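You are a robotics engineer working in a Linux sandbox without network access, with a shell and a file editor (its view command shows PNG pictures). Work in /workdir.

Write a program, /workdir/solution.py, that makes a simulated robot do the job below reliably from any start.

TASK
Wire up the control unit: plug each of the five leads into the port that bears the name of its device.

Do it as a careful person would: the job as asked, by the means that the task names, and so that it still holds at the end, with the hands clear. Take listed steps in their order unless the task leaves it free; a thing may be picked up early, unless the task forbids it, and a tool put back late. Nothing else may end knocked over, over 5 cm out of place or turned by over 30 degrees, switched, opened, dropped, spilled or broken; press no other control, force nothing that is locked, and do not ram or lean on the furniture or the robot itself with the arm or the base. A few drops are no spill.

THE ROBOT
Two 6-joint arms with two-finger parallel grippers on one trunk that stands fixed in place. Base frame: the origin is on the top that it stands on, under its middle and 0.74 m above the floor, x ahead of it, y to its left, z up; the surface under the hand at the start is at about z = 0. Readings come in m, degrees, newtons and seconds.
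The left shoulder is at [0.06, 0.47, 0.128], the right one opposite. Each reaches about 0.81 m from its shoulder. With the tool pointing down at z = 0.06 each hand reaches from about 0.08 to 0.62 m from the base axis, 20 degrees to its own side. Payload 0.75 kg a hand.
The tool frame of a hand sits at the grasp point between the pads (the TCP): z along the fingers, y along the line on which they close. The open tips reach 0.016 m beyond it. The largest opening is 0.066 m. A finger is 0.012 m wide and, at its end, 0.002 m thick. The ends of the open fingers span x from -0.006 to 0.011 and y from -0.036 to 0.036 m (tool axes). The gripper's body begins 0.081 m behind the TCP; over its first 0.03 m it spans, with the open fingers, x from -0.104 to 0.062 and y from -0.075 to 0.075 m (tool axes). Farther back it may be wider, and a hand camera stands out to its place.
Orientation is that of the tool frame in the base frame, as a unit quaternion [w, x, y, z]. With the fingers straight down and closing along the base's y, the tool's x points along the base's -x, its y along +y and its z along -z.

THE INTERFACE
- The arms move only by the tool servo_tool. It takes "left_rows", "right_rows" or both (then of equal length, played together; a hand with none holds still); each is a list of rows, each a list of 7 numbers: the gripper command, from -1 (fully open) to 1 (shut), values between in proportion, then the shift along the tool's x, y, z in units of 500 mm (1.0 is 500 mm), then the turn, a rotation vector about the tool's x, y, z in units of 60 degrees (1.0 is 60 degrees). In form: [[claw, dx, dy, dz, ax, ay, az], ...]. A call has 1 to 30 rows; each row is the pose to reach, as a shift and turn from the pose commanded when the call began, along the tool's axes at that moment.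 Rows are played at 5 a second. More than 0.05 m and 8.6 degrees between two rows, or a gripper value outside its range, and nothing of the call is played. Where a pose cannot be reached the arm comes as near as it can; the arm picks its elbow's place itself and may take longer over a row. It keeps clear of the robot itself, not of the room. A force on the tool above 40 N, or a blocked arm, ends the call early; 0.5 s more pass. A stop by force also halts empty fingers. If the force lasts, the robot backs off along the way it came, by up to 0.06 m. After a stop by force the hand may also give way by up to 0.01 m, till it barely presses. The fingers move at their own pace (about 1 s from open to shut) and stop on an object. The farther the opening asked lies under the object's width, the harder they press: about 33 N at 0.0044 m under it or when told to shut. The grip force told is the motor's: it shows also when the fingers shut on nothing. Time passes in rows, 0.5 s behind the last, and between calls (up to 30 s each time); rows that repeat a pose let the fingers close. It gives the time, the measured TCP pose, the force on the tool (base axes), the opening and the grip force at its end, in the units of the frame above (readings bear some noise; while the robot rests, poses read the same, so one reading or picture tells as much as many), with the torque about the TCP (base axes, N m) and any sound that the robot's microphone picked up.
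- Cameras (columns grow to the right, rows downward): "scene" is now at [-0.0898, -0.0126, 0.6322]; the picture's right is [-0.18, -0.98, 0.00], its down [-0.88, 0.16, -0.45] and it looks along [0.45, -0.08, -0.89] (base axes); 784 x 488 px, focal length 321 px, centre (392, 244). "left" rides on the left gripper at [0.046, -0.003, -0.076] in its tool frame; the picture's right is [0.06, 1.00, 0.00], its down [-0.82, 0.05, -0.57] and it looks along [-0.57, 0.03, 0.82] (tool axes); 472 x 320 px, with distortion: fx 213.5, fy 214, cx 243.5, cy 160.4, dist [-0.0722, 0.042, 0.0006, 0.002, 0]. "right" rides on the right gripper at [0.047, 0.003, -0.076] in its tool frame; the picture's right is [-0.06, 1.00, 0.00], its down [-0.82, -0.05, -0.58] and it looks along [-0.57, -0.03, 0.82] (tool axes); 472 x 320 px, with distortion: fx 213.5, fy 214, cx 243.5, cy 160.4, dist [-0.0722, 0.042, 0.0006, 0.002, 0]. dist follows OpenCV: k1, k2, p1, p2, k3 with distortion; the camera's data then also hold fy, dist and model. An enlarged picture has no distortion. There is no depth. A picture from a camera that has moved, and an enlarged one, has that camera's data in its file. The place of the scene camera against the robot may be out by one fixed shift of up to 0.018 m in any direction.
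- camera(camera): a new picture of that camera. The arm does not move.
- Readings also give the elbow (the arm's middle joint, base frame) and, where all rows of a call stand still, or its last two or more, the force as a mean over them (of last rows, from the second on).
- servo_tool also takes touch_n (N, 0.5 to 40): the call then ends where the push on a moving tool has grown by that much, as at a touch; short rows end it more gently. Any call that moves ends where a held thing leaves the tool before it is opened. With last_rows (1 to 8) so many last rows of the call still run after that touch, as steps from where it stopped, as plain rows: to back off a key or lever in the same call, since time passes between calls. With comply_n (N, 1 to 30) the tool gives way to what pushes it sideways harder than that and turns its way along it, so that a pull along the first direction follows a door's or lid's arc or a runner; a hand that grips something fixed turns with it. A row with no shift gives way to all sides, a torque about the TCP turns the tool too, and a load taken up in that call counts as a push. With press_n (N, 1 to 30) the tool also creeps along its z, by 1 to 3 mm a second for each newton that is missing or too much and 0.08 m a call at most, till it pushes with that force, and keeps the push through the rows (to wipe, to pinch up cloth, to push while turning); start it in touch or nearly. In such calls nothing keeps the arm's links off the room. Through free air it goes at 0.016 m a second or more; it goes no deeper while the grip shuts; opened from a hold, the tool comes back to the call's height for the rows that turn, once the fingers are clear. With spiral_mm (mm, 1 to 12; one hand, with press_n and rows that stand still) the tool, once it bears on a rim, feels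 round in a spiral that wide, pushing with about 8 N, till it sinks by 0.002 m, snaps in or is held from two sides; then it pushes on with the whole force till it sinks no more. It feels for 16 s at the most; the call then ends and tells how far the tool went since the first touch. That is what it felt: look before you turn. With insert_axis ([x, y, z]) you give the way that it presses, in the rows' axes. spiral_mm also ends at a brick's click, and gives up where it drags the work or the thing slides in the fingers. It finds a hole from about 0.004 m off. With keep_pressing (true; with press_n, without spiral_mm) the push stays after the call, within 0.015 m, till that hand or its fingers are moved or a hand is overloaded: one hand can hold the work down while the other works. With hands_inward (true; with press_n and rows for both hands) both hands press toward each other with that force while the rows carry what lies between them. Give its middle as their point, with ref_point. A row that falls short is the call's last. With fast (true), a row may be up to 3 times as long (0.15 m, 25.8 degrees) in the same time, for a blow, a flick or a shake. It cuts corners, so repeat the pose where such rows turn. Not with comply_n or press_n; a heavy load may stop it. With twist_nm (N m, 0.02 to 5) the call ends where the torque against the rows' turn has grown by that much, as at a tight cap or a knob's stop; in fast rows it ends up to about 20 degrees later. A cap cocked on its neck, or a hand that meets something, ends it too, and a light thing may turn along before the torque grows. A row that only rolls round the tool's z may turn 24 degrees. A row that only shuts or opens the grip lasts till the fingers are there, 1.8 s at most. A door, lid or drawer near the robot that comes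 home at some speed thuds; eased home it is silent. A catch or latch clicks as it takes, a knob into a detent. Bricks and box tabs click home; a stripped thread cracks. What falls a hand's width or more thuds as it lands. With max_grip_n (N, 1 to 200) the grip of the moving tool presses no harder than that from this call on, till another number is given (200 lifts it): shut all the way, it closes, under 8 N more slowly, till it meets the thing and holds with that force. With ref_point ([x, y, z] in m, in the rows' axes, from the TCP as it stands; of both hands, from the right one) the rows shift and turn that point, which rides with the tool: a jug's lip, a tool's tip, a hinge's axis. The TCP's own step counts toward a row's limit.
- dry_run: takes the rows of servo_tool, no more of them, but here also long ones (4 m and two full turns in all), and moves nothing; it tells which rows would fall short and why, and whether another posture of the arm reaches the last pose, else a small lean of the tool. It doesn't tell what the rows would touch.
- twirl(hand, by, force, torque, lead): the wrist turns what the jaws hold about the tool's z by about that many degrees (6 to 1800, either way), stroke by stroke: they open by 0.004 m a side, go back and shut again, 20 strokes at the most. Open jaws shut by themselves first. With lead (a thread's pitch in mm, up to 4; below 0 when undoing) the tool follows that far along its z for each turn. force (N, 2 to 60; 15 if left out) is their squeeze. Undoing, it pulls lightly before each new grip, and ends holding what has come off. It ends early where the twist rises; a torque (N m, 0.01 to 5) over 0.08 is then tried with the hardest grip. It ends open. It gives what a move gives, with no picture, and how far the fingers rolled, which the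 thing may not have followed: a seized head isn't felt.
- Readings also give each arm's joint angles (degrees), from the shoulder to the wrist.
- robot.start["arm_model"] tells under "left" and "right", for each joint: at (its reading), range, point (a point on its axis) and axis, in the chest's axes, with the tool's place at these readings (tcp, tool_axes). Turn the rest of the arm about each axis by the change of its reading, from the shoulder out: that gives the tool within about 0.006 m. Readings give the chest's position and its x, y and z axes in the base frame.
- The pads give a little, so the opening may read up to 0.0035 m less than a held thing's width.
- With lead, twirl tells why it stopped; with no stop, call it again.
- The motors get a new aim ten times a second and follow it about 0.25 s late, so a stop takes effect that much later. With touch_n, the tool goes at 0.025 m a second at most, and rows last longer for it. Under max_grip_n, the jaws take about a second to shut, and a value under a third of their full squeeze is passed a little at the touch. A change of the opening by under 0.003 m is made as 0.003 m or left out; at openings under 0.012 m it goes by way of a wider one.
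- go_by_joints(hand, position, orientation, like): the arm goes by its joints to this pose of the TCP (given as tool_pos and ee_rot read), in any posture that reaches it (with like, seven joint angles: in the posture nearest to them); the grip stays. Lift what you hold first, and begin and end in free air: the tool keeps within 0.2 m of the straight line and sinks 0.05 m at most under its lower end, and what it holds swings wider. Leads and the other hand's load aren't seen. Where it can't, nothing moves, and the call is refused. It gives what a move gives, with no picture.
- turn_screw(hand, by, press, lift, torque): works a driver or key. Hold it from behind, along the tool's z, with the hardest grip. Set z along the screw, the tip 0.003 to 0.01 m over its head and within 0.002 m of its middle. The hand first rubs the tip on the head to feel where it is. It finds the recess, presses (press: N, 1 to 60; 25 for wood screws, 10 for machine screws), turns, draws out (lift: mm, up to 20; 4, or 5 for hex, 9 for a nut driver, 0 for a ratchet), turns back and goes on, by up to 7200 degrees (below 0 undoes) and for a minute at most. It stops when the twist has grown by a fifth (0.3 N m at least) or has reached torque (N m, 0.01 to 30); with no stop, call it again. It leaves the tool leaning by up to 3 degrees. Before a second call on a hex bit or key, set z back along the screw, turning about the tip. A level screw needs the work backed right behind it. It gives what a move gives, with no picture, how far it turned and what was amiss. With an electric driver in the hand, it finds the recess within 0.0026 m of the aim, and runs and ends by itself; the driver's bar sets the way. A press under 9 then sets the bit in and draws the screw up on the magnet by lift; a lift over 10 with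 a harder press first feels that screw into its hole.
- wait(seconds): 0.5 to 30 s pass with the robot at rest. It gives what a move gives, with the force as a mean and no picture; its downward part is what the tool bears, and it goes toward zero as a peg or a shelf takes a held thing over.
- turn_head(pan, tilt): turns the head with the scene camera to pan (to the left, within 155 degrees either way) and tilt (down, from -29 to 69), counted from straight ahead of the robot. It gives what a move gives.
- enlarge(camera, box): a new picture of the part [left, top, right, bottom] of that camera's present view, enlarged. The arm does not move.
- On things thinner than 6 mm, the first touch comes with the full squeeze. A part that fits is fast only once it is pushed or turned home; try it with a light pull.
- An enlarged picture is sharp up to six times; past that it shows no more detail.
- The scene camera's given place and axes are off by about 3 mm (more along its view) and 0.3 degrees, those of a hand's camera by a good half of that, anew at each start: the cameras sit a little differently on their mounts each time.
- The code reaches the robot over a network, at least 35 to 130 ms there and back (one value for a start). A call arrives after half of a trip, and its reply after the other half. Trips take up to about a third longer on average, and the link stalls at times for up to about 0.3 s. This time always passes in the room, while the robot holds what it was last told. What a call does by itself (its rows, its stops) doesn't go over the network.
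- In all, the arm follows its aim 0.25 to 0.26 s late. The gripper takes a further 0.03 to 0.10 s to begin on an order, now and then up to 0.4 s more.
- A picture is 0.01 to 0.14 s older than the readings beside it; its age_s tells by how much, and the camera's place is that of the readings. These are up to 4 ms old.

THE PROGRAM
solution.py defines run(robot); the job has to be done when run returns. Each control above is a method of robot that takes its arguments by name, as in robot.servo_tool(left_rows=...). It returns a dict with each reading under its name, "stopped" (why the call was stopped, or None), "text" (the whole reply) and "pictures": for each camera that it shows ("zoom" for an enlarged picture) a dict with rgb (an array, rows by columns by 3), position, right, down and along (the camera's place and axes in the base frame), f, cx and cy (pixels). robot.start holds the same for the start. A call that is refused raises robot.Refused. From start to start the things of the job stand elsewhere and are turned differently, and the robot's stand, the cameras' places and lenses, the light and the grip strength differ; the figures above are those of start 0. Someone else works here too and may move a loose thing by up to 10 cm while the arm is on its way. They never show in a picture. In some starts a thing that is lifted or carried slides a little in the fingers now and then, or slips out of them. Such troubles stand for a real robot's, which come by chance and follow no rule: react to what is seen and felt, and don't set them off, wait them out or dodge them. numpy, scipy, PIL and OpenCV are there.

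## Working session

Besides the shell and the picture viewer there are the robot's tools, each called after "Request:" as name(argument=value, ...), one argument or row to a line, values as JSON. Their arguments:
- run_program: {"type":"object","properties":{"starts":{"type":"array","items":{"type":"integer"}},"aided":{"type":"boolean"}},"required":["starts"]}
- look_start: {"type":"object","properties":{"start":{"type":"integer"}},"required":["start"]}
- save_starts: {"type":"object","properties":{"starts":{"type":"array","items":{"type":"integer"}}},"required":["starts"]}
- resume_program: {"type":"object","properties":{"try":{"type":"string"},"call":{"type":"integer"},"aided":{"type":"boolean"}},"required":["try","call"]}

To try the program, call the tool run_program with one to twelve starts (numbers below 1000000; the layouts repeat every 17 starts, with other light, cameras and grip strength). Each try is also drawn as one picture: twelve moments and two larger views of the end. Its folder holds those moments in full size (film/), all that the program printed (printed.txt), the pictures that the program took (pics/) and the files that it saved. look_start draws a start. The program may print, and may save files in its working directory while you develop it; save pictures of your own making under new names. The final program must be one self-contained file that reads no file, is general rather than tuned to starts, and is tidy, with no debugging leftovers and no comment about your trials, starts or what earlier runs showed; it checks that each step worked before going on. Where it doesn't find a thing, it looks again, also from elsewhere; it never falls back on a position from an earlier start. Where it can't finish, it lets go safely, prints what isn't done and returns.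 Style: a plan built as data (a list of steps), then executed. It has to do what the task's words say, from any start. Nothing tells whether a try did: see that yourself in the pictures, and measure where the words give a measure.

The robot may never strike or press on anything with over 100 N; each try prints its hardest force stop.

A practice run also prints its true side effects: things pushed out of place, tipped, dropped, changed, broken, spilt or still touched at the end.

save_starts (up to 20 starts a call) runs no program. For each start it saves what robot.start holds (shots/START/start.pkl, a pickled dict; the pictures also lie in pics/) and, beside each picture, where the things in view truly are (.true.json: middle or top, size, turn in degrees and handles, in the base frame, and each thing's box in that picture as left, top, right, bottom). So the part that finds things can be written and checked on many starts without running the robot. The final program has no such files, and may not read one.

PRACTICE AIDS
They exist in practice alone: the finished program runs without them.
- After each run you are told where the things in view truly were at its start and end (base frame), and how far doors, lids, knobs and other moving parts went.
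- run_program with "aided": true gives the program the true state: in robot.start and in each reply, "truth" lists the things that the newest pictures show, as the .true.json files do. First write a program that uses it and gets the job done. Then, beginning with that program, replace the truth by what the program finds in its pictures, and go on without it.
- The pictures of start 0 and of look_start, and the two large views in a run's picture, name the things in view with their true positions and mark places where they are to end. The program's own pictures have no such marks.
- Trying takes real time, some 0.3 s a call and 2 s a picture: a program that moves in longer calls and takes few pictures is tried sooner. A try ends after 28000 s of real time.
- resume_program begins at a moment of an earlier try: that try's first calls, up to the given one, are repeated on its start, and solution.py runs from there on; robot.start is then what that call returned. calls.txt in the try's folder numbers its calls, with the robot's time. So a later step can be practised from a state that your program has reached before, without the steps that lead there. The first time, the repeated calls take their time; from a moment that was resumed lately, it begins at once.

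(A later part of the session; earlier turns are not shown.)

Request:
run_program(
  starts=[3,4,5,9,10,11,12,13,14,15,16,6],
)

```text
start 3: the program ran to its end; ended at 799 s after 451 calls; force stops 0; side effects: none; picture: runs/015_start3/film.png
truly, at the start (base frame, m): grey lead middle [0.221, -0.165, 0.003]; grey plug middle [0.371, 0.089, 0.009], turned 92.0 degrees; yellow lead middle [0.246, -0.153, 0.004]; yellow plug middle [0.341, -0.019, 0.009], turned 81.0 degrees; white lead middle [0.301, -0.127, 0.004]; white plug middle [0.37, -0.063, 0.01], turned 89.0 degrees; blue lead middle [0.304, 0.265, 0.004]; blue plug middle [0.359, 0.168, 0.01], turned 86.0 degrees; orange lead middle [0.263, 0.316, 0.004]; orange plug middle [0.379, 0.127, 0.009], turned 89.0 degrees; spare stop button middle [0.487, -0.267, 0.05], slid to 0.0 (shut 0.0, open 0.008); spare pedal middle [0.521, 0.432, 0.036], turned to -0.0 degrees (shut 0.0, open 11.0)
truly, at the end (base frame, m): grey lead middle [0.353, -0.113, 0.037]; grey plug middle [0.49, 0.175, 0.066], turned -71.0 degrees; yellow lead middle [0.407, -0.084, 0.051]; yellow plug middle [0.48, -0.049, 0.066], turned -88.0 degrees; white lead middle [0.43, -0.035, 0.041]; white plug middle [0.483, 0.007, 0.066], turned -111.0 degrees; blue lead middle [0.433, 0.169, 0.039]; blue plug middle [0.486, 0.12, 0.072], turned -86.0 degrees; orange lead middle [0.38, 0.199, 0.028]; orange plug middle [0.485, 0.063, 0.066], turned -114.0 degrees; spare pedal middle [0.521, 0.432, 0.036], turned to -0.0 degrees (shut 0.0, open 11.0); spare stop button middle [0.487, -0.267, 0.05], slid to 0.0 (shut 0.0, open 0.008)
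truly, parts that move: spare stop button slides from 0 (shut) to 8 (open) mm: 0 at the start, 0 to 0 on the way, 0 at the end; spare pedal turns from 0 (shut) to 11 (open) degrees: -0 at the start, -0 to -0 on the way, -0 at the end
Trouble with the lead for port 4 from the right: its plug is not seen to stand in the port.
Trouble with the lead for port 4 from the right: the left arm was stopped: stopped in row 4 (left hand): the held thing left the tool; the commanded pose is now the measured one.
Trouble with the lead for port 4 from the right: its plug is not in sight.
Trouble with the lead for port 4 from the right: its plug is not in sight.
Trouble with the lead for port 4 from the right: its plug is not in sight.
Trouble with the lead for port 4 from the right: its plug is not in sight.
Trouble with the lead for port 4 from the right: its plug is not in sight.
Trouble with the lead for port 4 from the right: its plug is not in sight.
Not done: the lead for port 4 from the right is not plugged in.

start 4: the program ran to its end; ended at 383 s after 309 calls; force stops 0; side effects: none; picture: runs/015_start4/film.png
truly, at the start (base frame, m): grey lead middle [0.237, -0.224, 0.003]; grey plug middle [0.349, 0.014, 0.009], turned 88.0 degrees; yellow lead middle [0.267, -0.209, 0.004]; yellow plug middle [0.348, -0.059, 0.009], turned 92.0 degrees; white lead middle [0.307, -0.191, 0.004]; white plug middle [0.335, -0.112, 0.01], turned 93.0 degrees; blue lead middle [0.306, 0.233, 0.004]; blue plug middle [0.372, 0.174, 0.01], turned 91.0 degrees; orange lead middle [0.267, 0.255, 0.004]; orange plug middle [0.394, 0.07, 0.009], turned 98.0 degrees; spare stop button middle [0.519, -0.309, 0.05], slid to 0.0 (shut 0.0, open 0.008); spare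 pedal middle [0.513, 0.391, 0.036], turned to -0.0 degrees (shut 0.0, open 11.0)
truly, at the end (base frame, m): grey lead middle [0.373, -0.164, 0.029]; grey plug middle [0.496, 0.132, 0.066], turned -70.0 degrees; yellow lead middle [0.426, -0.129, 0.047]; yellow plug middle [0.499, -0.092, 0.066], turned -76.0 degrees; white lead middle [0.45, -0.079, 0.042]; white plug middle [0.499, -0.036, 0.066], turned -77.0 degrees; blue lead middle [0.444, 0.118, 0.04]; blue plug middle [0.497, 0.076, 0.066], turned -75.0 degrees; orange lead middle [0.394, 0.148, 0.028]; orange plug middle [0.498, 0.02, 0.066], turned -87.0 degrees; spare pedal middle [0.513, 0.391, 0.036], turned to -0.0 degrees (shut 0.0, open 11.0); spare stop button middle [0.519, -0.309, 0.05], slid to 0.0 (shut 0.0, open 0.008)
truly, parts that move: spare stop button slides from 0 (shut) to 8 (open) mm: 0 at the start, 0 to 0 on the way, 0 at the end; spare pedal turns from 0 (shut) to 11 (open) degrees: -0 at the start, -0 to -0 on the way, -0 at the end

start 5: the program ran to its end; ended at 852 s after 462 calls; force stops 0; side effects: none; picture: runs/015_start5/film.png
truly, at the start (base frame, m): grey lead middle [0.249, -0.264, 0.003]; grey plug middle [0.345, -0.041, 0.009], turned 90.0 degrees; yellow lead middle [0.281, -0.247, 0.004]; yellow plug middle [0.352, -0.094, 0.009], turned 96.0 degrees; white lead middle [0.324, -0.223, 0.004]; white plug middle [0.356, -0.145, 0.01], turned 93.0 degrees; blue lead middle [0.288, 0.204, 0.004]; blue plug middle [0.328, 0.129, 0.01], turned 89.0 degrees; orange lead middle [0.258, 0.23, 0.003]; orange plug middle [0.396, 0.089, 0.009], turned 97.0 degrees; spare stop button middle [0.538, -0.334, 0.05], slid to 0.0 (shut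 0.0, open 0.008); spare pedal middle [0.502, 0.365, 0.036], turned to -0.0 degrees (shut 0.0, open 11.0)
truly, at the end (base frame, m): grey lead middle [0.388, -0.193, 0.028]; grey plug middle [0.497, 0.106, 0.066], turned -67.0 degrees; yellow lead middle [0.442, -0.158, 0.048]; yellow plug middle [0.51, -0.118, 0.066], turned -84.0 degrees; white lead middle [0.458, -0.107, 0.041]; white plug middle [0.507, -0.062, 0.066], turned -73.0 degrees; blue lead middle [0.448, 0.088, 0.041]; blue plug middle [0.501, 0.05, 0.066], turned -96.0 degrees; orange lead middle [0.4, 0.109, 0.029]; orange plug middle [0.503, -0.006, 0.066], turned -110.0 degrees; spare pedal middle [0.502, 0.365, 0.036], turned to -0.0 degrees (shut 0.0, open 11.0); spare stop button middle [0.538, -0.334, 0.05], slid to 0.0 (shut 0.0, open 0.008)
truly, parts that move: spare stop button slides from 0 (shut) to 8 (open) mm: 0 at the start, 0 to 0 on the way, 0 at the end; spare pedal turns from 0 (shut) to 11 (open) degrees: -0 at the start, -0 to -0 on the way, -0 at the end
Trouble with the lead for port 3 from the right: its plug is not in sight.
Trouble with the lead for port 3 from the right: its plug is not in sight.
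Trouble with the lead for port 3 from the right: its plug is not where it was seen.
Trouble with the lead for port 3 from the right: its plug is not in sight.
Trouble with the lead for port 3 from the right: its plug is not in sight.
Trouble with the lead for port 3 from the right: its plug is not in sight.
Trouble with the lead for port 3 from the right: its plug is not in sight.
Not done: the lead for port 3 from the right is not plugged in.

start 9: the program ran to its end; ended at 467 s after 362 calls; force stops 0; side effects: none; picture: runs/015_start9/film.png
truly, at the start (base frame, m): grey lead middle [0.23, -0.283, 0.003]; grey plug middle [0.308, -0.048, 0.009], turned 98.0 degrees; yellow lead middle [0.278, -0.264, 0.004]; yellow plug middle [0.363, -0.11, 0.01], turned 103.0 degrees; white lead middle [0.32, -0.247, 0.004]; white plug middle [0.371, -0.178, 0.01], turned 101.0 degrees; blue lead middle [0.266, 0.172, 0.004]; blue plug middle [0.329, 0.095, 0.01], turned 93.0 degrees; orange lead middle [0.223, 0.198, 0.004]; orange plug middle [0.357, 0.01, 0.009], turned 98.0 degrees; spare stop button middle [0.527, -0.341, 0.05], slid to 0.0 (shut 0.0, open 0.008); spare pedal middle [0.461, 0.356, 0.036], turned to -0.0 degrees (shut 0.0, open 11.0)
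truly, at the end (base frame, m): grey lead middle [0.377, -0.128, 0.023]; grey plug middle [0.467, 0.097, 0.066], turned -34.0 degrees; yellow lead middle [0.406, -0.174, 0.051]; yellow plug middle [0.49, -0.126, 0.066], turned -69.0 degrees; white lead middle [0.436, -0.118, 0.04]; white plug middle [0.484, -0.07, 0.066], turned -73.0 degrees; blue lead middle [0.412, 0.083, 0.039]; blue plug middle [0.473, 0.042, 0.066], turned -65.0 degrees; orange lead middle [0.333, 0.181, 0.028]; orange plug middle [0.477, -0.014, 0.067], turned -70.0 degrees; spare pedal middle [0.461, 0.356, 0.036], turned to -0.0 degrees (shut 0.0, open 11.0); spare stop button middle [0.527, -0.341, 0.05], slid to 0.0 (shut 0.0, open 0.008)
truly, parts that move: spare stop button slides from 0 (shut) to 8 (open) mm: 0 at the start, 0 to 0 on the way, 0 at the end; spare pedal turns from 0 (shut) to 11 (open) degrees: -0 at the start, -0 to -0 on the way, -0 at the end
Trouble with the lead for port 3 from the right: its plug has slid too far in the fingers.
Trouble with the lead for port 5 from the right: the ports cannot be made out.

start 10: the program ran to its end; ended at 465 s after 372 calls; force stops 0; side effects: none; picture: runs/015_start10/film.png
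truly, at the start (base frame, m): grey lead middle [0.274, -0.294, 0.003]; grey plug middle [0.354, -0.017, 0.009], turned 98.0 degrees; yellow lead middle [0.318, -0.276, 0.004]; yellow plug middle [0.407, -0.112, 0.01], turned 97.0 degrees; white lead middle [0.342, -0.247, 0.004]; white plug middle [0.37, -0.161, 0.01], turned 98.0 degrees; blue lead middle [0.296, 0.139, 0.004]; blue plug middle [0.38, 0.066, 0.01], turned 100.0 degrees; orange lead middle [0.236, 0.188, 0.004]; orange plug middle [0.384, 0.026, 0.009], turned 92.0 degrees; spare stop button middle [0.563, -0.348, 0.05], slid to 0.0 (shut 0.0, open 0.008); spare pedal middle [0.471, 0.346, 0.036], turned to -0.0 degrees (shut 0.0, open 11.0)
truly, at the end (base frame, m): grey lead middle [0.409, -0.221, 0.034]; grey plug middle [0.486, 0.088, 0.066], turned -73.0 degrees; yellow lead middle [0.443, -0.185, 0.042]; yellow plug middle [0.517, -0.134, 0.066], turned -103.0 degrees; white lead middle [0.464, -0.129, 0.041]; white plug middle [0.509, -0.078, 0.066], turned -98.0 degrees; blue lead middle [0.433, 0.069, 0.038]; blue plug middle [0.494, 0.032, 0.066], turned -90.0 degrees; orange lead middle [0.354, 0.164, 0.029]; orange plug middle [0.501, -0.023, 0.066], turned -97.0 degrees; spare pedal middle [0.471, 0.346, 0.036], turned to -0.0 degrees (shut 0.0, open 11.0); spare stop button middle [0.563, -0.348, 0.05], slid to 0.0 (shut 0.0, open 0.008)
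truly, parts that move: spare stop button slides from 0 (shut) to 8 (open) mm: 0 at the start, 0 to 0 on the way, 0 at the end; spare pedal turns from 0 (shut) to 11 (open) degrees: -0 at the start, -0 to -0 on the way, -0 at the end
Trouble with the lead for port 1 from the right: the fingers do not get down beside its plug.
Trouble with the lead for port 3 from the right: the fingers do not get down beside its plug.
Trouble with the lead for port 5 from the right: the fingers do not get down beside its plug.

start 11: the program ran to its end; ended at 354 s after 294 calls; force stops 0; side effects: none; picture: runs/015_start11/film.png
truly, at the start (base frame, m): grey lead middle [0.239, -0.271, 0.003]; grey plug middle [0.29, 0.005, 0.009], turned 109.0 degrees; yellow lead middle [0.273, -0.235, 0.004]; yellow plug middle [0.312, -0.046, 0.01], turned 94.0 degrees; white lead middle [0.324, -0.193, 0.004]; white plug middle [0.378, -0.1, 0.01], turned 101.0 degrees; blue lead middle [0.238, 0.179, 0.004]; blue plug middle [0.327, 0.12, 0.01], turned 98.0 degrees; orange lead middle [0.166, 0.207, 0.003]; orange plug middle [0.299, 0.054, 0.009], turned 103.0 degrees; spare stop button middle [0.536, -0.304, 0.05], slid to 0.0 (shut 0.0, open 0.008); spare pedal middle [0.402, 0.383, 0.036], turned to -0.0 degrees (shut 0.0, open 11.0)
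truly, at the end (base frame, m): grey lead middle [0.371, -0.188, 0.031]; grey plug middle [0.433, 0.126, 0.066], turned -62.0 degrees; yellow lead middle [0.396, -0.16, 0.039]; yellow plug middle [0.478, -0.093, 0.066], turned -81.0 degrees; white lead middle [0.421, -0.095, 0.037]; white plug middle [0.466, -0.039, 0.066], turned -73.0 degrees; blue lead middle [0.381, 0.104, 0.038]; blue plug middle [0.444, 0.071, 0.066], turned -91.0 degrees; orange lead middle [0.298, 0.196, 0.029]; orange plug middle [0.455, 0.016, 0.066], turned -97.0 degrees; spare pedal middle [0.402, 0.383, 0.036], turned to -0.0 degrees (shut 0.0, open 11.0); spare stop button middle [0.536, -0.304, 0.05], slid to 0.0 (shut 0.0, open 0.008)
truly, parts that move: spare stop button slides from 0 (shut) to 8 (open) mm: 0 at the start, 0 to 0 on the way, 0 at the end; spare pedal turns from 0 (shut) to 11 (open) degrees: -0 at the start, -0 to -0 on the way, -0 at the end

start 12: the program ran to its end; ended at 417 s after 340 calls; force stops 0; side effects: none; picture: runs/015_start12/film.png
truly, at the start (base frame, m): grey lead middle [0.257, -0.242, 0.003]; grey plug middle [0.361, -0.006, 0.009], turned 95.0 degrees; yellow lead middle [0.306, -0.218, 0.004]; yellow plug middle [0.405, -0.045, 0.01], turned 96.0 degrees; white lead middle [0.342, -0.189, 0.004]; white plug middle [0.401, -0.107, 0.01], turned 99.0 degrees; blue lead middle [0.316, 0.214, 0.004]; blue plug middle [0.401, 0.174, 0.01], turned 100.0 degrees; orange lead middle [0.25, 0.246, 0.003]; orange plug middle [0.376, 0.081, 0.009], turned 89.0 degrees; spare stop button middle [0.542, -0.312, 0.05], slid to 0.0 (shut 0.0, open 0.008); spare pedal middle [0.502, 0.387, 0.036], turned to -0.0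 degrees (shut 0.0, open 11.0)
truly, at the end (base frame, m): grey lead middle [0.391, -0.174, 0.03]; grey plug middle [0.498, 0.128, 0.066], turned -70.0 degrees; yellow lead middle [0.427, -0.143, 0.038]; yellow plug middle [0.513, -0.095, 0.066], turned -72.0 degrees; white lead middle [0.461, -0.087, 0.041]; white plug middle [0.509, -0.039, 0.066], turned -88.0 degrees; blue lead middle [0.441, 0.114, 0.036]; blue plug middle [0.502, 0.072, 0.066], turned -99.0 degrees; orange lead middle [0.408, 0.126, 0.031]; orange plug middle [0.505, 0.017, 0.066], turned -102.0 degrees; spare pedal middle [0.502, 0.387, 0.036], turned to -0.0 degrees (shut 0.0, open 11.0); spare stop button middle [0.542, -0.312, 0.05], slid to 0.0 (shut 0.0, open 0.008)
truly, parts that move: spare stop button slides from 0 (shut) to 8 (open) mm: 0 at the start, 0 to 0 on the way, 0 at the end; spare pedal turns from 0 (shut) to 11 (open) degrees: -0 at the start, -0 to -0 on the way, -0 at the end
Trouble with the lead for port 3 from the right: the fingers do not get down beside its plug.
Trouble with the lead for port 5 from the right: the fingers do not get down beside its plug.

start 13: the program ran to its end; ended at 441 s after 356 calls; force stops 0; side effects: none; picture: runs/015_start13/film.png
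truly, at the start (base frame, m): grey lead middle [0.266, -0.212, 0.003]; grey plug middle [0.357, 0.046, 0.009], turned 103.0 degrees; yellow lead middle [0.313, -0.185, 0.004]; yellow plug middle [0.399, -0.014, 0.01], turned 89.0 degrees; white lead middle [0.356, -0.168, 0.004]; white plug middle [0.424, -0.106, 0.01], turned 97.0 degrees; blue lead middle [0.311, 0.235, 0.004]; blue plug middle [0.396, 0.169, 0.01], turned 92.0 degrees; orange lead middle [0.25, 0.276, 0.003]; orange plug middle [0.388, 0.12, 0.009], turned 92.0 degrees; spare stop button middle [0.555, -0.275, 0.05], slid to 0.0 (shut 0.0, open 0.008); spare pedal middle [0.493, 0.422, 0.036], turned to -0.0 degrees (shut 0.0, open 11.0)
truly, at the end (base frame, m): grey lead middle [0.391, -0.14, 0.027]; grey plug middle [0.498, 0.163, 0.066], turned -83.0 degrees; yellow lead middle [0.42, -0.121, 0.043]; yellow plug middle [0.518, -0.059, 0.066], turned -62.0 degrees; white lead middle [0.465, -0.053, 0.04]; white plug middle [0.514, -0.004, 0.066], turned -77.0 degrees; blue lead middle [0.439, 0.148, 0.036]; blue plug middle [0.503, 0.108, 0.066], turned -94.0 degrees; orange lead middle [0.405, 0.162, 0.03]; orange plug middle [0.508, 0.052, 0.066], turned -92.0 degrees; spare pedal middle [0.493, 0.422, 0.036], turned to -0.0 degrees (shut 0.0, open 11.0); spare stop button middle [0.555, -0.275, 0.05], slid to 0.0 (shut 0.0, open 0.008)
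truly, parts that move: spare stop button slides from 0 (shut) to 8 (open) mm: 0 at the start, 0 to 0 on the way, 0 at the end; spare pedal turns from 0 (shut) to 11 (open) degrees: -0 at the start, -0 to -0 on the way, -0 at the end
Trouble with the lead for port 4 from the right: its plug is not seen to stand in the port.
Trouble with the lead for port 5 from the right: its plug has slid too far in the fingers.

start 14: the program ran to its end; ended at 357 s after 295 calls; force stops 0; side effects: none; picture: runs/015_start14/film.png
truly, at the start (base frame, m): grey lead middle [0.212, -0.174, 0.003]; grey plug middle [0.336, 0.046, 0.009], turned 88.0 degrees; yellow lead middle [0.26, -0.157, 0.004]; yellow plug middle [0.371, -0.009, 0.01], turned 86.0 degrees; white lead middle [0.294, -0.135, 0.004]; white plug middle [0.345, -0.058, 0.01], turned 92.0 degrees; blue lead middle [0.29, 0.274, 0.004]; blue plug middle [0.318, 0.173, 0.01], turned 81.0 degrees; orange lead middle [0.268, 0.306, 0.004]; orange plug middle [0.393, 0.109, 0.009], turned 93.0 degrees; spare stop button middle [0.491, -0.271, 0.05], slid to 0.0 (shut 0.0, open 0.008); spare pedal middle [0.52, 0.429, 0.036], turned to -0.0 degrees (shut 0.0, open 11.0)
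truly, at the end (base frame, m): grey lead middle [0.352, -0.115, 0.029]; grey plug middle [0.49, 0.171, 0.066], turned -79.0 degrees; yellow lead middle [0.387, -0.095, 0.037]; yellow plug middle [0.482, -0.053, 0.066], turned -69.0 degrees; white lead middle [0.43, -0.038, 0.041]; white plug middle [0.484, 0.004, 0.066], turned -65.0 degrees; blue lead middle [0.436, 0.16, 0.039]; blue plug middle [0.488, 0.115, 0.066], turned -105.0 degrees; orange lead middle [0.384, 0.191, 0.027]; orange plug middle [0.486, 0.06, 0.066], turned -103.0 degrees; spare pedal middle [0.52, 0.429, 0.036], turned to -0.0 degrees (shut 0.0, open 11.0); spare stop button middle [0.491, -0.271, 0.05], slid to 0.0 (shut 0.0, open 0.008)
truly, parts that move: spare stop button slides from 0 (shut) to 8 (open) mm: 0 at the start, 0 to 0 on the way, 0 at the end; spare pedal turns from 0 (shut) to 11 (open) degrees: -0 at the start, -0 to -0 on the way, -0 at the end

start 15: the program ran to its end; ended at 354 s after 298 calls; force stops 0; side effects: none; picture: runs/015_start15/film.png
truly, at the start (base frame, m): grey lead middle [0.254, -0.277, 0.003]; grey plug middle [0.35, -0.012, 0.009], turned 102.0 degrees; yellow lead middle [0.298, -0.255, 0.004]; yellow plug middle [0.39, -0.086, 0.01], turned 93.0 degrees; white lead middle [0.342, -0.235, 0.004]; white plug middle [0.41, -0.169, 0.01], turned 101.0 degrees; blue lead middle [0.276, 0.19, 0.004]; blue plug middle [0.34, 0.13, 0.01], turned 94.0 degrees; orange lead middle [0.207, 0.21, 0.003]; orange plug middle [0.309, 0.065, 0.009], turned 100.0 degrees; spare stop button middle [0.54, -0.339, 0.05], slid to 0.0 (shut 0.0, open 0.008); spare pedal middle [0.472, 0.358, 0.036], turned to -0.0 degrees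 (shut 0.0, open 11.0)
truly, at the end (base frame, m): grey lead middle [0.382, -0.206, 0.033]; grey plug middle [0.479, 0.099, 0.066], turned -63.0 degrees; yellow lead middle [0.408, -0.183, 0.04]; yellow plug middle [0.501, -0.124, 0.066], turned -70.0 degrees; white lead middle [0.446, -0.117, 0.038]; white plug middle [0.496, -0.068, 0.066], turned -64.0 degrees; blue lead middle [0.426, 0.08, 0.039]; blue plug middle [0.484, 0.044, 0.066], turned -99.0 degrees; orange lead middle [0.349, 0.18, 0.028]; orange plug middle [0.49, -0.012, 0.066], turned -104.0 degrees; spare pedal middle [0.472, 0.358, 0.036], turned to -0.0 degrees (shut 0.0, open 11.0); spare stop button middle [0.54, -0.339, 0.05], slid to 0.0 (shut 0.0, open 0.008)
truly, parts that move: spare stop button slides from 0 (shut) to 8 (open) mm: 0 at the start, 0 to 0 on the way, 0 at the end; spare pedal turns from 0 (shut) to 11 (open) degrees: -0 at the start, -0 to -0 on the way, -0 at the end

start 16: the program ran to its end; ended at 356 s after 294 calls; force stops 0; side effects: none; picture: runs/015_start16/film.png
truly, at the start (base frame, m): grey lead middle [0.242, -0.302, 0.003]; grey plug middle [0.363, -0.064, 0.009], turned 87.0 degrees; yellow lead middle [0.292, -0.29, 0.004]; yellow plug middle [0.409, -0.156, 0.01], turned 82.0 degrees; white lead middle [0.324, -0.268, 0.004]; white plug middle [0.381, -0.198, 0.01], turned 95.0 degrees; blue lead middle [0.31, 0.138, 0.004]; blue plug middle [0.345, 0.048, 0.01], turned 93.0 degrees; orange lead middle [0.284, 0.177, 0.004]; orange plug middle [0.408, -0.024, 0.009], turned 89.0 degrees; spare stop button middle [0.52, -0.396, 0.05], slid to 0.0 (shut 0.0, open 0.008); spare pedal middle [0.534, 0.304, 0.036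], turned to -0.0 degrees (shut 0.0, open 11.0)
truly, at the end (base frame, m): grey lead middle [0.392, -0.169, 0.023]; grey plug middle [0.511, 0.046, 0.066], turned -61.0 degrees; yellow lead middle [0.409, -0.221, 0.047]; yellow plug middle [0.507, -0.178, 0.066], turned -75.0 degrees; white lead middle [0.457, -0.164, 0.042]; white plug middle [0.508, -0.122, 0.066], turned -81.0 degrees; blue lead middle [0.511, 0.057, 0.076]; blue plug middle [0.51, -0.01, 0.066], turned -93.0 degrees; orange lead middle [0.395, 0.14, 0.029]; orange plug middle [0.509, -0.066, 0.066], turned -93.0 degrees; spare stop button middle [0.52, -0.396, 0.05], slid to 0.0 (shut 0.0, open 0.008); spare pedal middle [0.534, 0.304, 0.036], turned to -0.0 degrees (shut 0.0, open 11.0)
truly, parts that move: spare stop button slides from 0 (shut) to 8 (open) mm: 0 at the start, 0 to 0 on the way, 0 at the end; spare pedal turns from 0 (shut) to 11 (open) degrees: -0 at the start, -0 to -0 on the way, -0 at the end

start 6: the program ran to its end; ended at 413 s after 331 calls; force stops 0; side effects: none; picture: runs/015_start6/film.png
truly, at the start (base frame, m): grey lead middle [0.246, -0.163, 0.003]; grey plug middle [0.383, 0.095, 0.009], turned 92.0 degrees; yellow lead middle [0.287, -0.144, 0.004]; yellow plug middle [0.395, 0.025, 0.01], turned 88.0 degrees; white lead middle [0.32, -0.115, 0.004]; white plug middle [0.371, -0.024, 0.01], turned 93.0 degrees; blue lead middle [0.321, 0.275, 0.004]; blue plug middle [0.372, 0.178, 0.01], turned 83.0 degrees; orange lead middle [0.268, 0.318, 0.003]; orange plug middle [0.363, 0.137, 0.009], turned 92.0 degrees; spare stop button middle [0.516, -0.261, 0.05], slid to 0.0 (shut 0.0, open 0.008); spare pedal middle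 [0.537, 0.438, 0.036], turned to -0.0 degrees (shut 0.0, open 11.0)
truly, at the end (base frame, m): grey lead middle [0.381, -0.106, 0.036]; grey plug middle [0.511, 0.181, 0.066], turned -68.0 degrees; yellow lead middle [0.408, -0.087, 0.037]; yellow plug middle [0.506, -0.043, 0.066], turned -74.0 degrees; white lead middle [0.434, -0.058, 0.041]; white plug middle [0.507, 0.013, 0.066], turned -77.0 degrees; blue lead middle [0.453, 0.172, 0.038]; blue plug middle [0.509, 0.125, 0.066], turned -76.0 degrees; orange lead middle [0.418, 0.189, 0.034]; orange plug middle [0.508, 0.069, 0.066], turned -94.0 degrees; spare pedal middle [0.537, 0.438, 0.036], turned to -0.0 degrees (shut 0.0, open 11.0); spare stop button middle [0.516, -0.261, 0.05], slid to 0.0 (shut 0.0, open 0.008)
truly, parts that move: spare stop button slides from 0 (shut) to 8 (open) mm: 0 at the start, 0 to 0 on the way, 0 at the end; spare pedal turns from 0 (shut) to 11 (open) degrees: -0 at the start, -0 to -0 on the way, -0 at the end
Trouble with the lead for port 1 from the right: the fingers do not get down beside its plug.
```

```bash
cd /workdir && ls runs | tail -20 && cat src/f_bench.py src/h_plan.py
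```

```text
014_start2
014_start3
014_start4
014_start5
014_start6
014_start7
014_start8
014_start9
015_start10
015_start11
015_start12
015_start13
015_start14
015_start15
015_start16
015_start3
015_start4
015_start5
015_start6
015_start9
# ---------------------------------------------------------------- the bench

# Postures near which the arms work, as angles of the six joints.
UPRIGHT = np.array([55, 15, 75, 0, 90, 0]) * DEG
GRASPING = np.array([70, 28, 100, -50, 50, -75]) * DEG
PLUGGING = np.array([55, 28, 85, -56, 47, 95]) * DEG
# Depths of a plug in its port: from which on it stands by itself, may have latched, and is home.
STANDS, LATCHES, SEATED = 6 * MM, 10 * MM, 11.1 * MM


class Lead:
    """A lead's port, the tint of its plug, and where that was first and last seen."""

    def __init__(self, port, sighting):
        self.port, self.tint, self.home, self.last = port, sighting.tint, sighting.pose, sighting
        self.depth = None  # how deep the plug stands in its port
        self.setbacks = 0

    @property
    def plugged(self):
        return self.depth is not None and self.depth > SEATED

    def claim(self, sighting):
        """How well a sighting suits this lead's plug."""
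        unmoved = norm((sighting.pose - self.last.pose)[:3, 3]) < 10 * MM
        return sighting.quality - 0.5 * tint_gap(sighting.tint, self.tint) + 0.1 * unmoved


def tint_gap(a, b):
    return norm(hue_stressed(a - b))


class Bench:
    """The robot and what it has learnt about the things before it; poses are as the head's camera sees them."""

    def __init__(self, robot):
        self.link = Link(robot)
        self.arms = [Arm(self.link, side) for side in ("left", "right")]
        self.head = self.panel = self.names = self.labels = None
        self.leads, self.false_sightings = [], []

    def park(self, arm):
        arm.swing(arm.solve(tool_pose([0.26, np.copysign(0.42, arm.pivots[0, 1]), 0.25], 0), UPRIGHT))
        arm.settle()

    def clear_view(self):
        for arm in self.arms:
            self.park(arm)

    def overview(self, points):
        """A picture from the head's camera that holds the points."""
        view = self.link.enlarge("scene", apply(inv(self.head), points))
        view.pose = self.head
        return view

    def hover(self, arm, point):
        """Hold a hand's camera high above a point, with the fingers out of its way."""
        arm.set_opening(0)
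        heading = heading_of(point - arm.pivots[0]) / 2
        for tilt in (15, 25, 35, 45):
            pose = tool_pose(np.zeros(3), heading, tilt * DEG, np.pi)
            pose[:3, 3] = point * [1, 1, 0] + 0.3 * UP - pose[:3, :3] @ arm.mount[:3, 3]
            if joints := arm.reach(pose, GRASPING):
                return arm.swing(*joints)
        raise Trouble(f"the {arm.side} hand cannot look from there")

    def find_unit(self):
        for pan, tilt in ((0, 55), (25, 50), (-25, 50)):
            self.link.call("turn_head", pan=pan, tilt=tilt)
            view = self.link.enlarge("scene", corners(shift(UP), 2, 2))
            self.head, rough = view.pose, spot_unit(view)
            view = self.overview(corners(rough @ shift(0.015 * AHEAD), 0.06, 0.17))
            guess = inv(self.head) @ rough
            panel, shares = fit_panel([view], guess, guess[:3, 3], np.repeat([10 * MM, 1 * DEG], 3))
            if shares.mean() > 0.6:
                self.head = shift((UNIT_TOP - (self.head @ panel)[2, 3]) * UP) @ self.head
                self.panel, self.names = panel, port_names(view, panel)
                log('unit', self.unit[:3, 3] * 1000, self.heading / DEG, shares)  #dbg
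                return
        raise Trouble("the control unit is not in sight")

    @property
    def heading(self):
        return heading_of((self.head @ self.panel)[:3, 0])

    @property
    def unit(self):
        return level_frame((self.head @ self.panel)[:3, 3], self.heading)

    def on_table(self, ahead, left):
        return self.unit @ shift([ahead, left, -UNIT_TOP])

    def label_views(self):
        """Pictures of the labels on either side, with the unit's pose in each: from the head, then from above."""
        for side in (1, -1):
            yield side, self.overview(corners(shift(0.03 * UP) @ self.on_table(0.05, side * 0.32), 0.05, 0.16)), self.panel
        for side, arm in ((-1, self.arms[1]), (1, self.arms[0])):
            try:
                self.hover(arm, self.on_table(0.04, side * 0.22)[:3, 3])
                in_hand = inv(arm.pose) @ self.unit
                views = [arm.look_at(corners(in_hand, 0.06, 0.3)), arm.look_at(corners(in_hand @ shift([0.02, side * 0.07, 0]), 0.05, 0.11))]
                guess = inv(arm.mount) @ in_hand
                panel, _ = recognise_panel(views, guess, guess[:3, 3], np.repeat([15 * MM, 3 * DEG], 3), self.names)
                view = arm.look_at(corners(arm.mount @ panel @ shift([0.05, side * 0.32, -0.02]), 0.05, 0.15))
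            except Trouble as trouble:
                print(f"No view of the labels from the {arm.side} hand: {trouble}")
                view = None
            self.park(arm)
            if view:
                yield side, view, panel

    def read_labels(self):
        labels = []
        for side, view, panel in self.label_views():
            labels += spot_labels(view, panel, side, self.names)
            self.labels = [label for label in settle_labels(labels) if label.score > 0.72]
            log('labels', [(l.port, l.score, l.place[:2] * 1000) for l in settle_labels(labels)])  #dbg
            if len(self.labels) == PORTS:
                break
        if len(self.labels) < PORTS - 1:
            raise Trouble("too few labels can be read")

    def sightings(self, first):
        """What may be loose plugs, gathered look by look: from the head, then from the hands."""
        areas = [first, (self.on_table(-0.17, 0), (0.17, 0.3)), (self.unit @ shift(0.015 * AHEAD), (0.06, 0.16))]
        areas += [(self.on_table(ahead, left), (0.15, 0.18)) for ahead in (-0.06, -0.26) for left in (-0.28, 0, 0.28)]
        found = []
        for arm, (plane, half_size) in [(None, area) for area in areas] + list(zip(self.arms, areas[1:2] * 2)):
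            if arm:
                self.hover(arm, plane[:3, 3])
                view = arm.look_at(corners(inv(arm.pose) @ shift(arm.offset) @ plane, *half_size))
                view.pose = shift(-arm.offset) @ view.pose
                self.park(arm)
            else:
                view = self.overview(corners(plane, *half_size))
            found, pooled = [], found + spot_plugs(view, plane, half_size)
            for sighting in sorted(pooled, key=lambda sighting: -sighting.quality):
                if all(norm((sighting.pose - other.pose)[:3, 3]) > 17 * MM for other in found + self.false_sightings):
                    found.append(sighting)
            yield found

    def match_leads(self):
        """Tell by the leads' colours which plug belongs to which device; shorter spans are to be wired first."""
        places = {label.port: label.place for label in self.labels}
        views = {side: self.overview(corners(self.on_table(-0.09, side * 0.32), 0.06, 0.17)) for side in (1, -1)}
        for sightings in self.sightings((self.on_table(-0.15, 0), (0.13, 0.23))):
            sightings = [sighting for sighting in sightings if sighting.quality > 0.55]
            if len(sightings) < PORTS:
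                continue
            costs = np.tile([2 * max(0.68 - sighting.quality, 0.0) for sighting in sightings], (PORTS, 1))
            for port, place in places.items():
                costs[port] += lead_mismatch(views[np.sign(place[1])], self.panel, place, [s.tint for s in sightings])
            ports, chosen = linear_sum_assignment(costs)
            log('match', costs[:, chosen].round(2).tolist(), [(sightings[k].quality, sightings[k].tint) for k in chosen])  #dbg
            if costs[ports, chosen].max() < 0.4:
                leads = [Lead(port, sightings[k]) for port, k in zip(ports, chosen)]
                self.leads = sorted(leads, key=lambda lead: norm(places.get(lead.port, LEFT) - port_centre(lead.port)))
                return
        raise Trouble("not every device's plug is in sight")

    @property
    def loose(self):
        return [lead for lead in self.leads if lead.depth is None]

    def find_plug(self, lead):
        """Look for a lead's plug until it is clearly seen; no sighting can stand for two loose plugs."""
        best = None
        for sightings in self.sightings((lead.last.pose @ shift(-BODY_RADIUS * UP), (0.12, 0.15))):
            claims = np.array([[other.claim(sighting) for sighting in sightings] for other in self.loose])
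            for row, column in zip(*linear_sum_assignment(np.maximum(claims, 0.4), maximize=True)):
                if self.loose[row] is lead and claims[row, column] > 0.4:
                    best = sightings[column]
            if best and lead.claim(best) > 0.6:
                break
        if not best:
            raise Trouble("its plug is not in sight")
        log('plug', best.pose[:3, 3] * 1000, heading_of(best.pose[:3, 0]) / DEG, best.tint, best.quality, 'moved', norm((best.pose - lead.last.pose)[:3, 3]) * 1000)  #dbg
        lead.last = best

    def inspect(self):
        """Check from the head which ports hold a plug."""
        view = self.overview(corners(self.unit @ shift(0.02 * UP), 0.04, 0.14, 0.03))
        for lead in self.leads:
            lead.depth = (lead.depth or STANDS) if port_is_taken(view, self.panel, lead.port) else None


# ---------------------------------------------------------------- the plan

Step = namedtuple("Step", "action recovery lead")
MOST_PLANS, MOST_SETBACKS = 25, 7


def survey_plan(bench):
    actions = [bench.clear_view, bench.find_unit, bench.read_labels, bench.match_leads]
    return [Step(action, [bench.clear_view], None) for action in actions]


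def wiring_plan(bench, jobs):
    """The steps that remain; a lead that keeps giving trouble is put off, and at last given up."""
    plan = []
    for job in sorted(jobs, key=lambda job: job.lead.setbacks // 3):
        lead = job.lead
        if lead.plugged or lead.setbacks >= MOST_SETBACKS:
            continue
        if lead.depth is None:
            actions = [job.find, job.lay_out, job.pick, job.carry, job.enter]
        else:
            actions = [job.return_to_port, job.regrip]
        actions += [job.seat, job.withdraw, bench.inspect]
        plan += [Step(action, [job.let_go, bench.inspect], lead) for action in actions]
    return plan


def subject(lead):
    return f"the lead for port {lead.port + 1} from the right" if lead else "the first look"


def succeeds(action, lead):
    try:
        log('--', lead.port if lead else '', action.__name__, NCALL[0], LINK[0].readings['time'])  #dbg
        action()
    except Trouble as trouble:
        print(f"Trouble with {subject(lead)}: {trouble}.")
        log('TROUBLE', trouble)  #dbg
        return False
    return True


def execute(plan):
    """Take the steps in turn, up to the first that fails; tells whether none did."""
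    for step in plan:
        if not succeeds(step.action, step.lead):
            for action in step.recovery:
                any(succeeds(action, step.lead) for _ in range(3))
            if step.lead:
                step.lead.setbacks += 1
            return False
    return True


def run(robot):
    bench = Bench(robot)
    any(execute(survey_plan(bench)) for _ in range(3))
    jobs = [Wiring(bench, lead) for lead in bench.leads]
    for _ in range(MOST_PLANS):
        execute(wiring_plan(bench, jobs))
    if not bench.leads:
        print("Not done: no lead is plugged in.")
    for lead in bench.leads:
        if not lead.plugged:
            print(f"Not done: {subject(lead)} is not plugged in.")
    bench.snapshot()  #dbg
```

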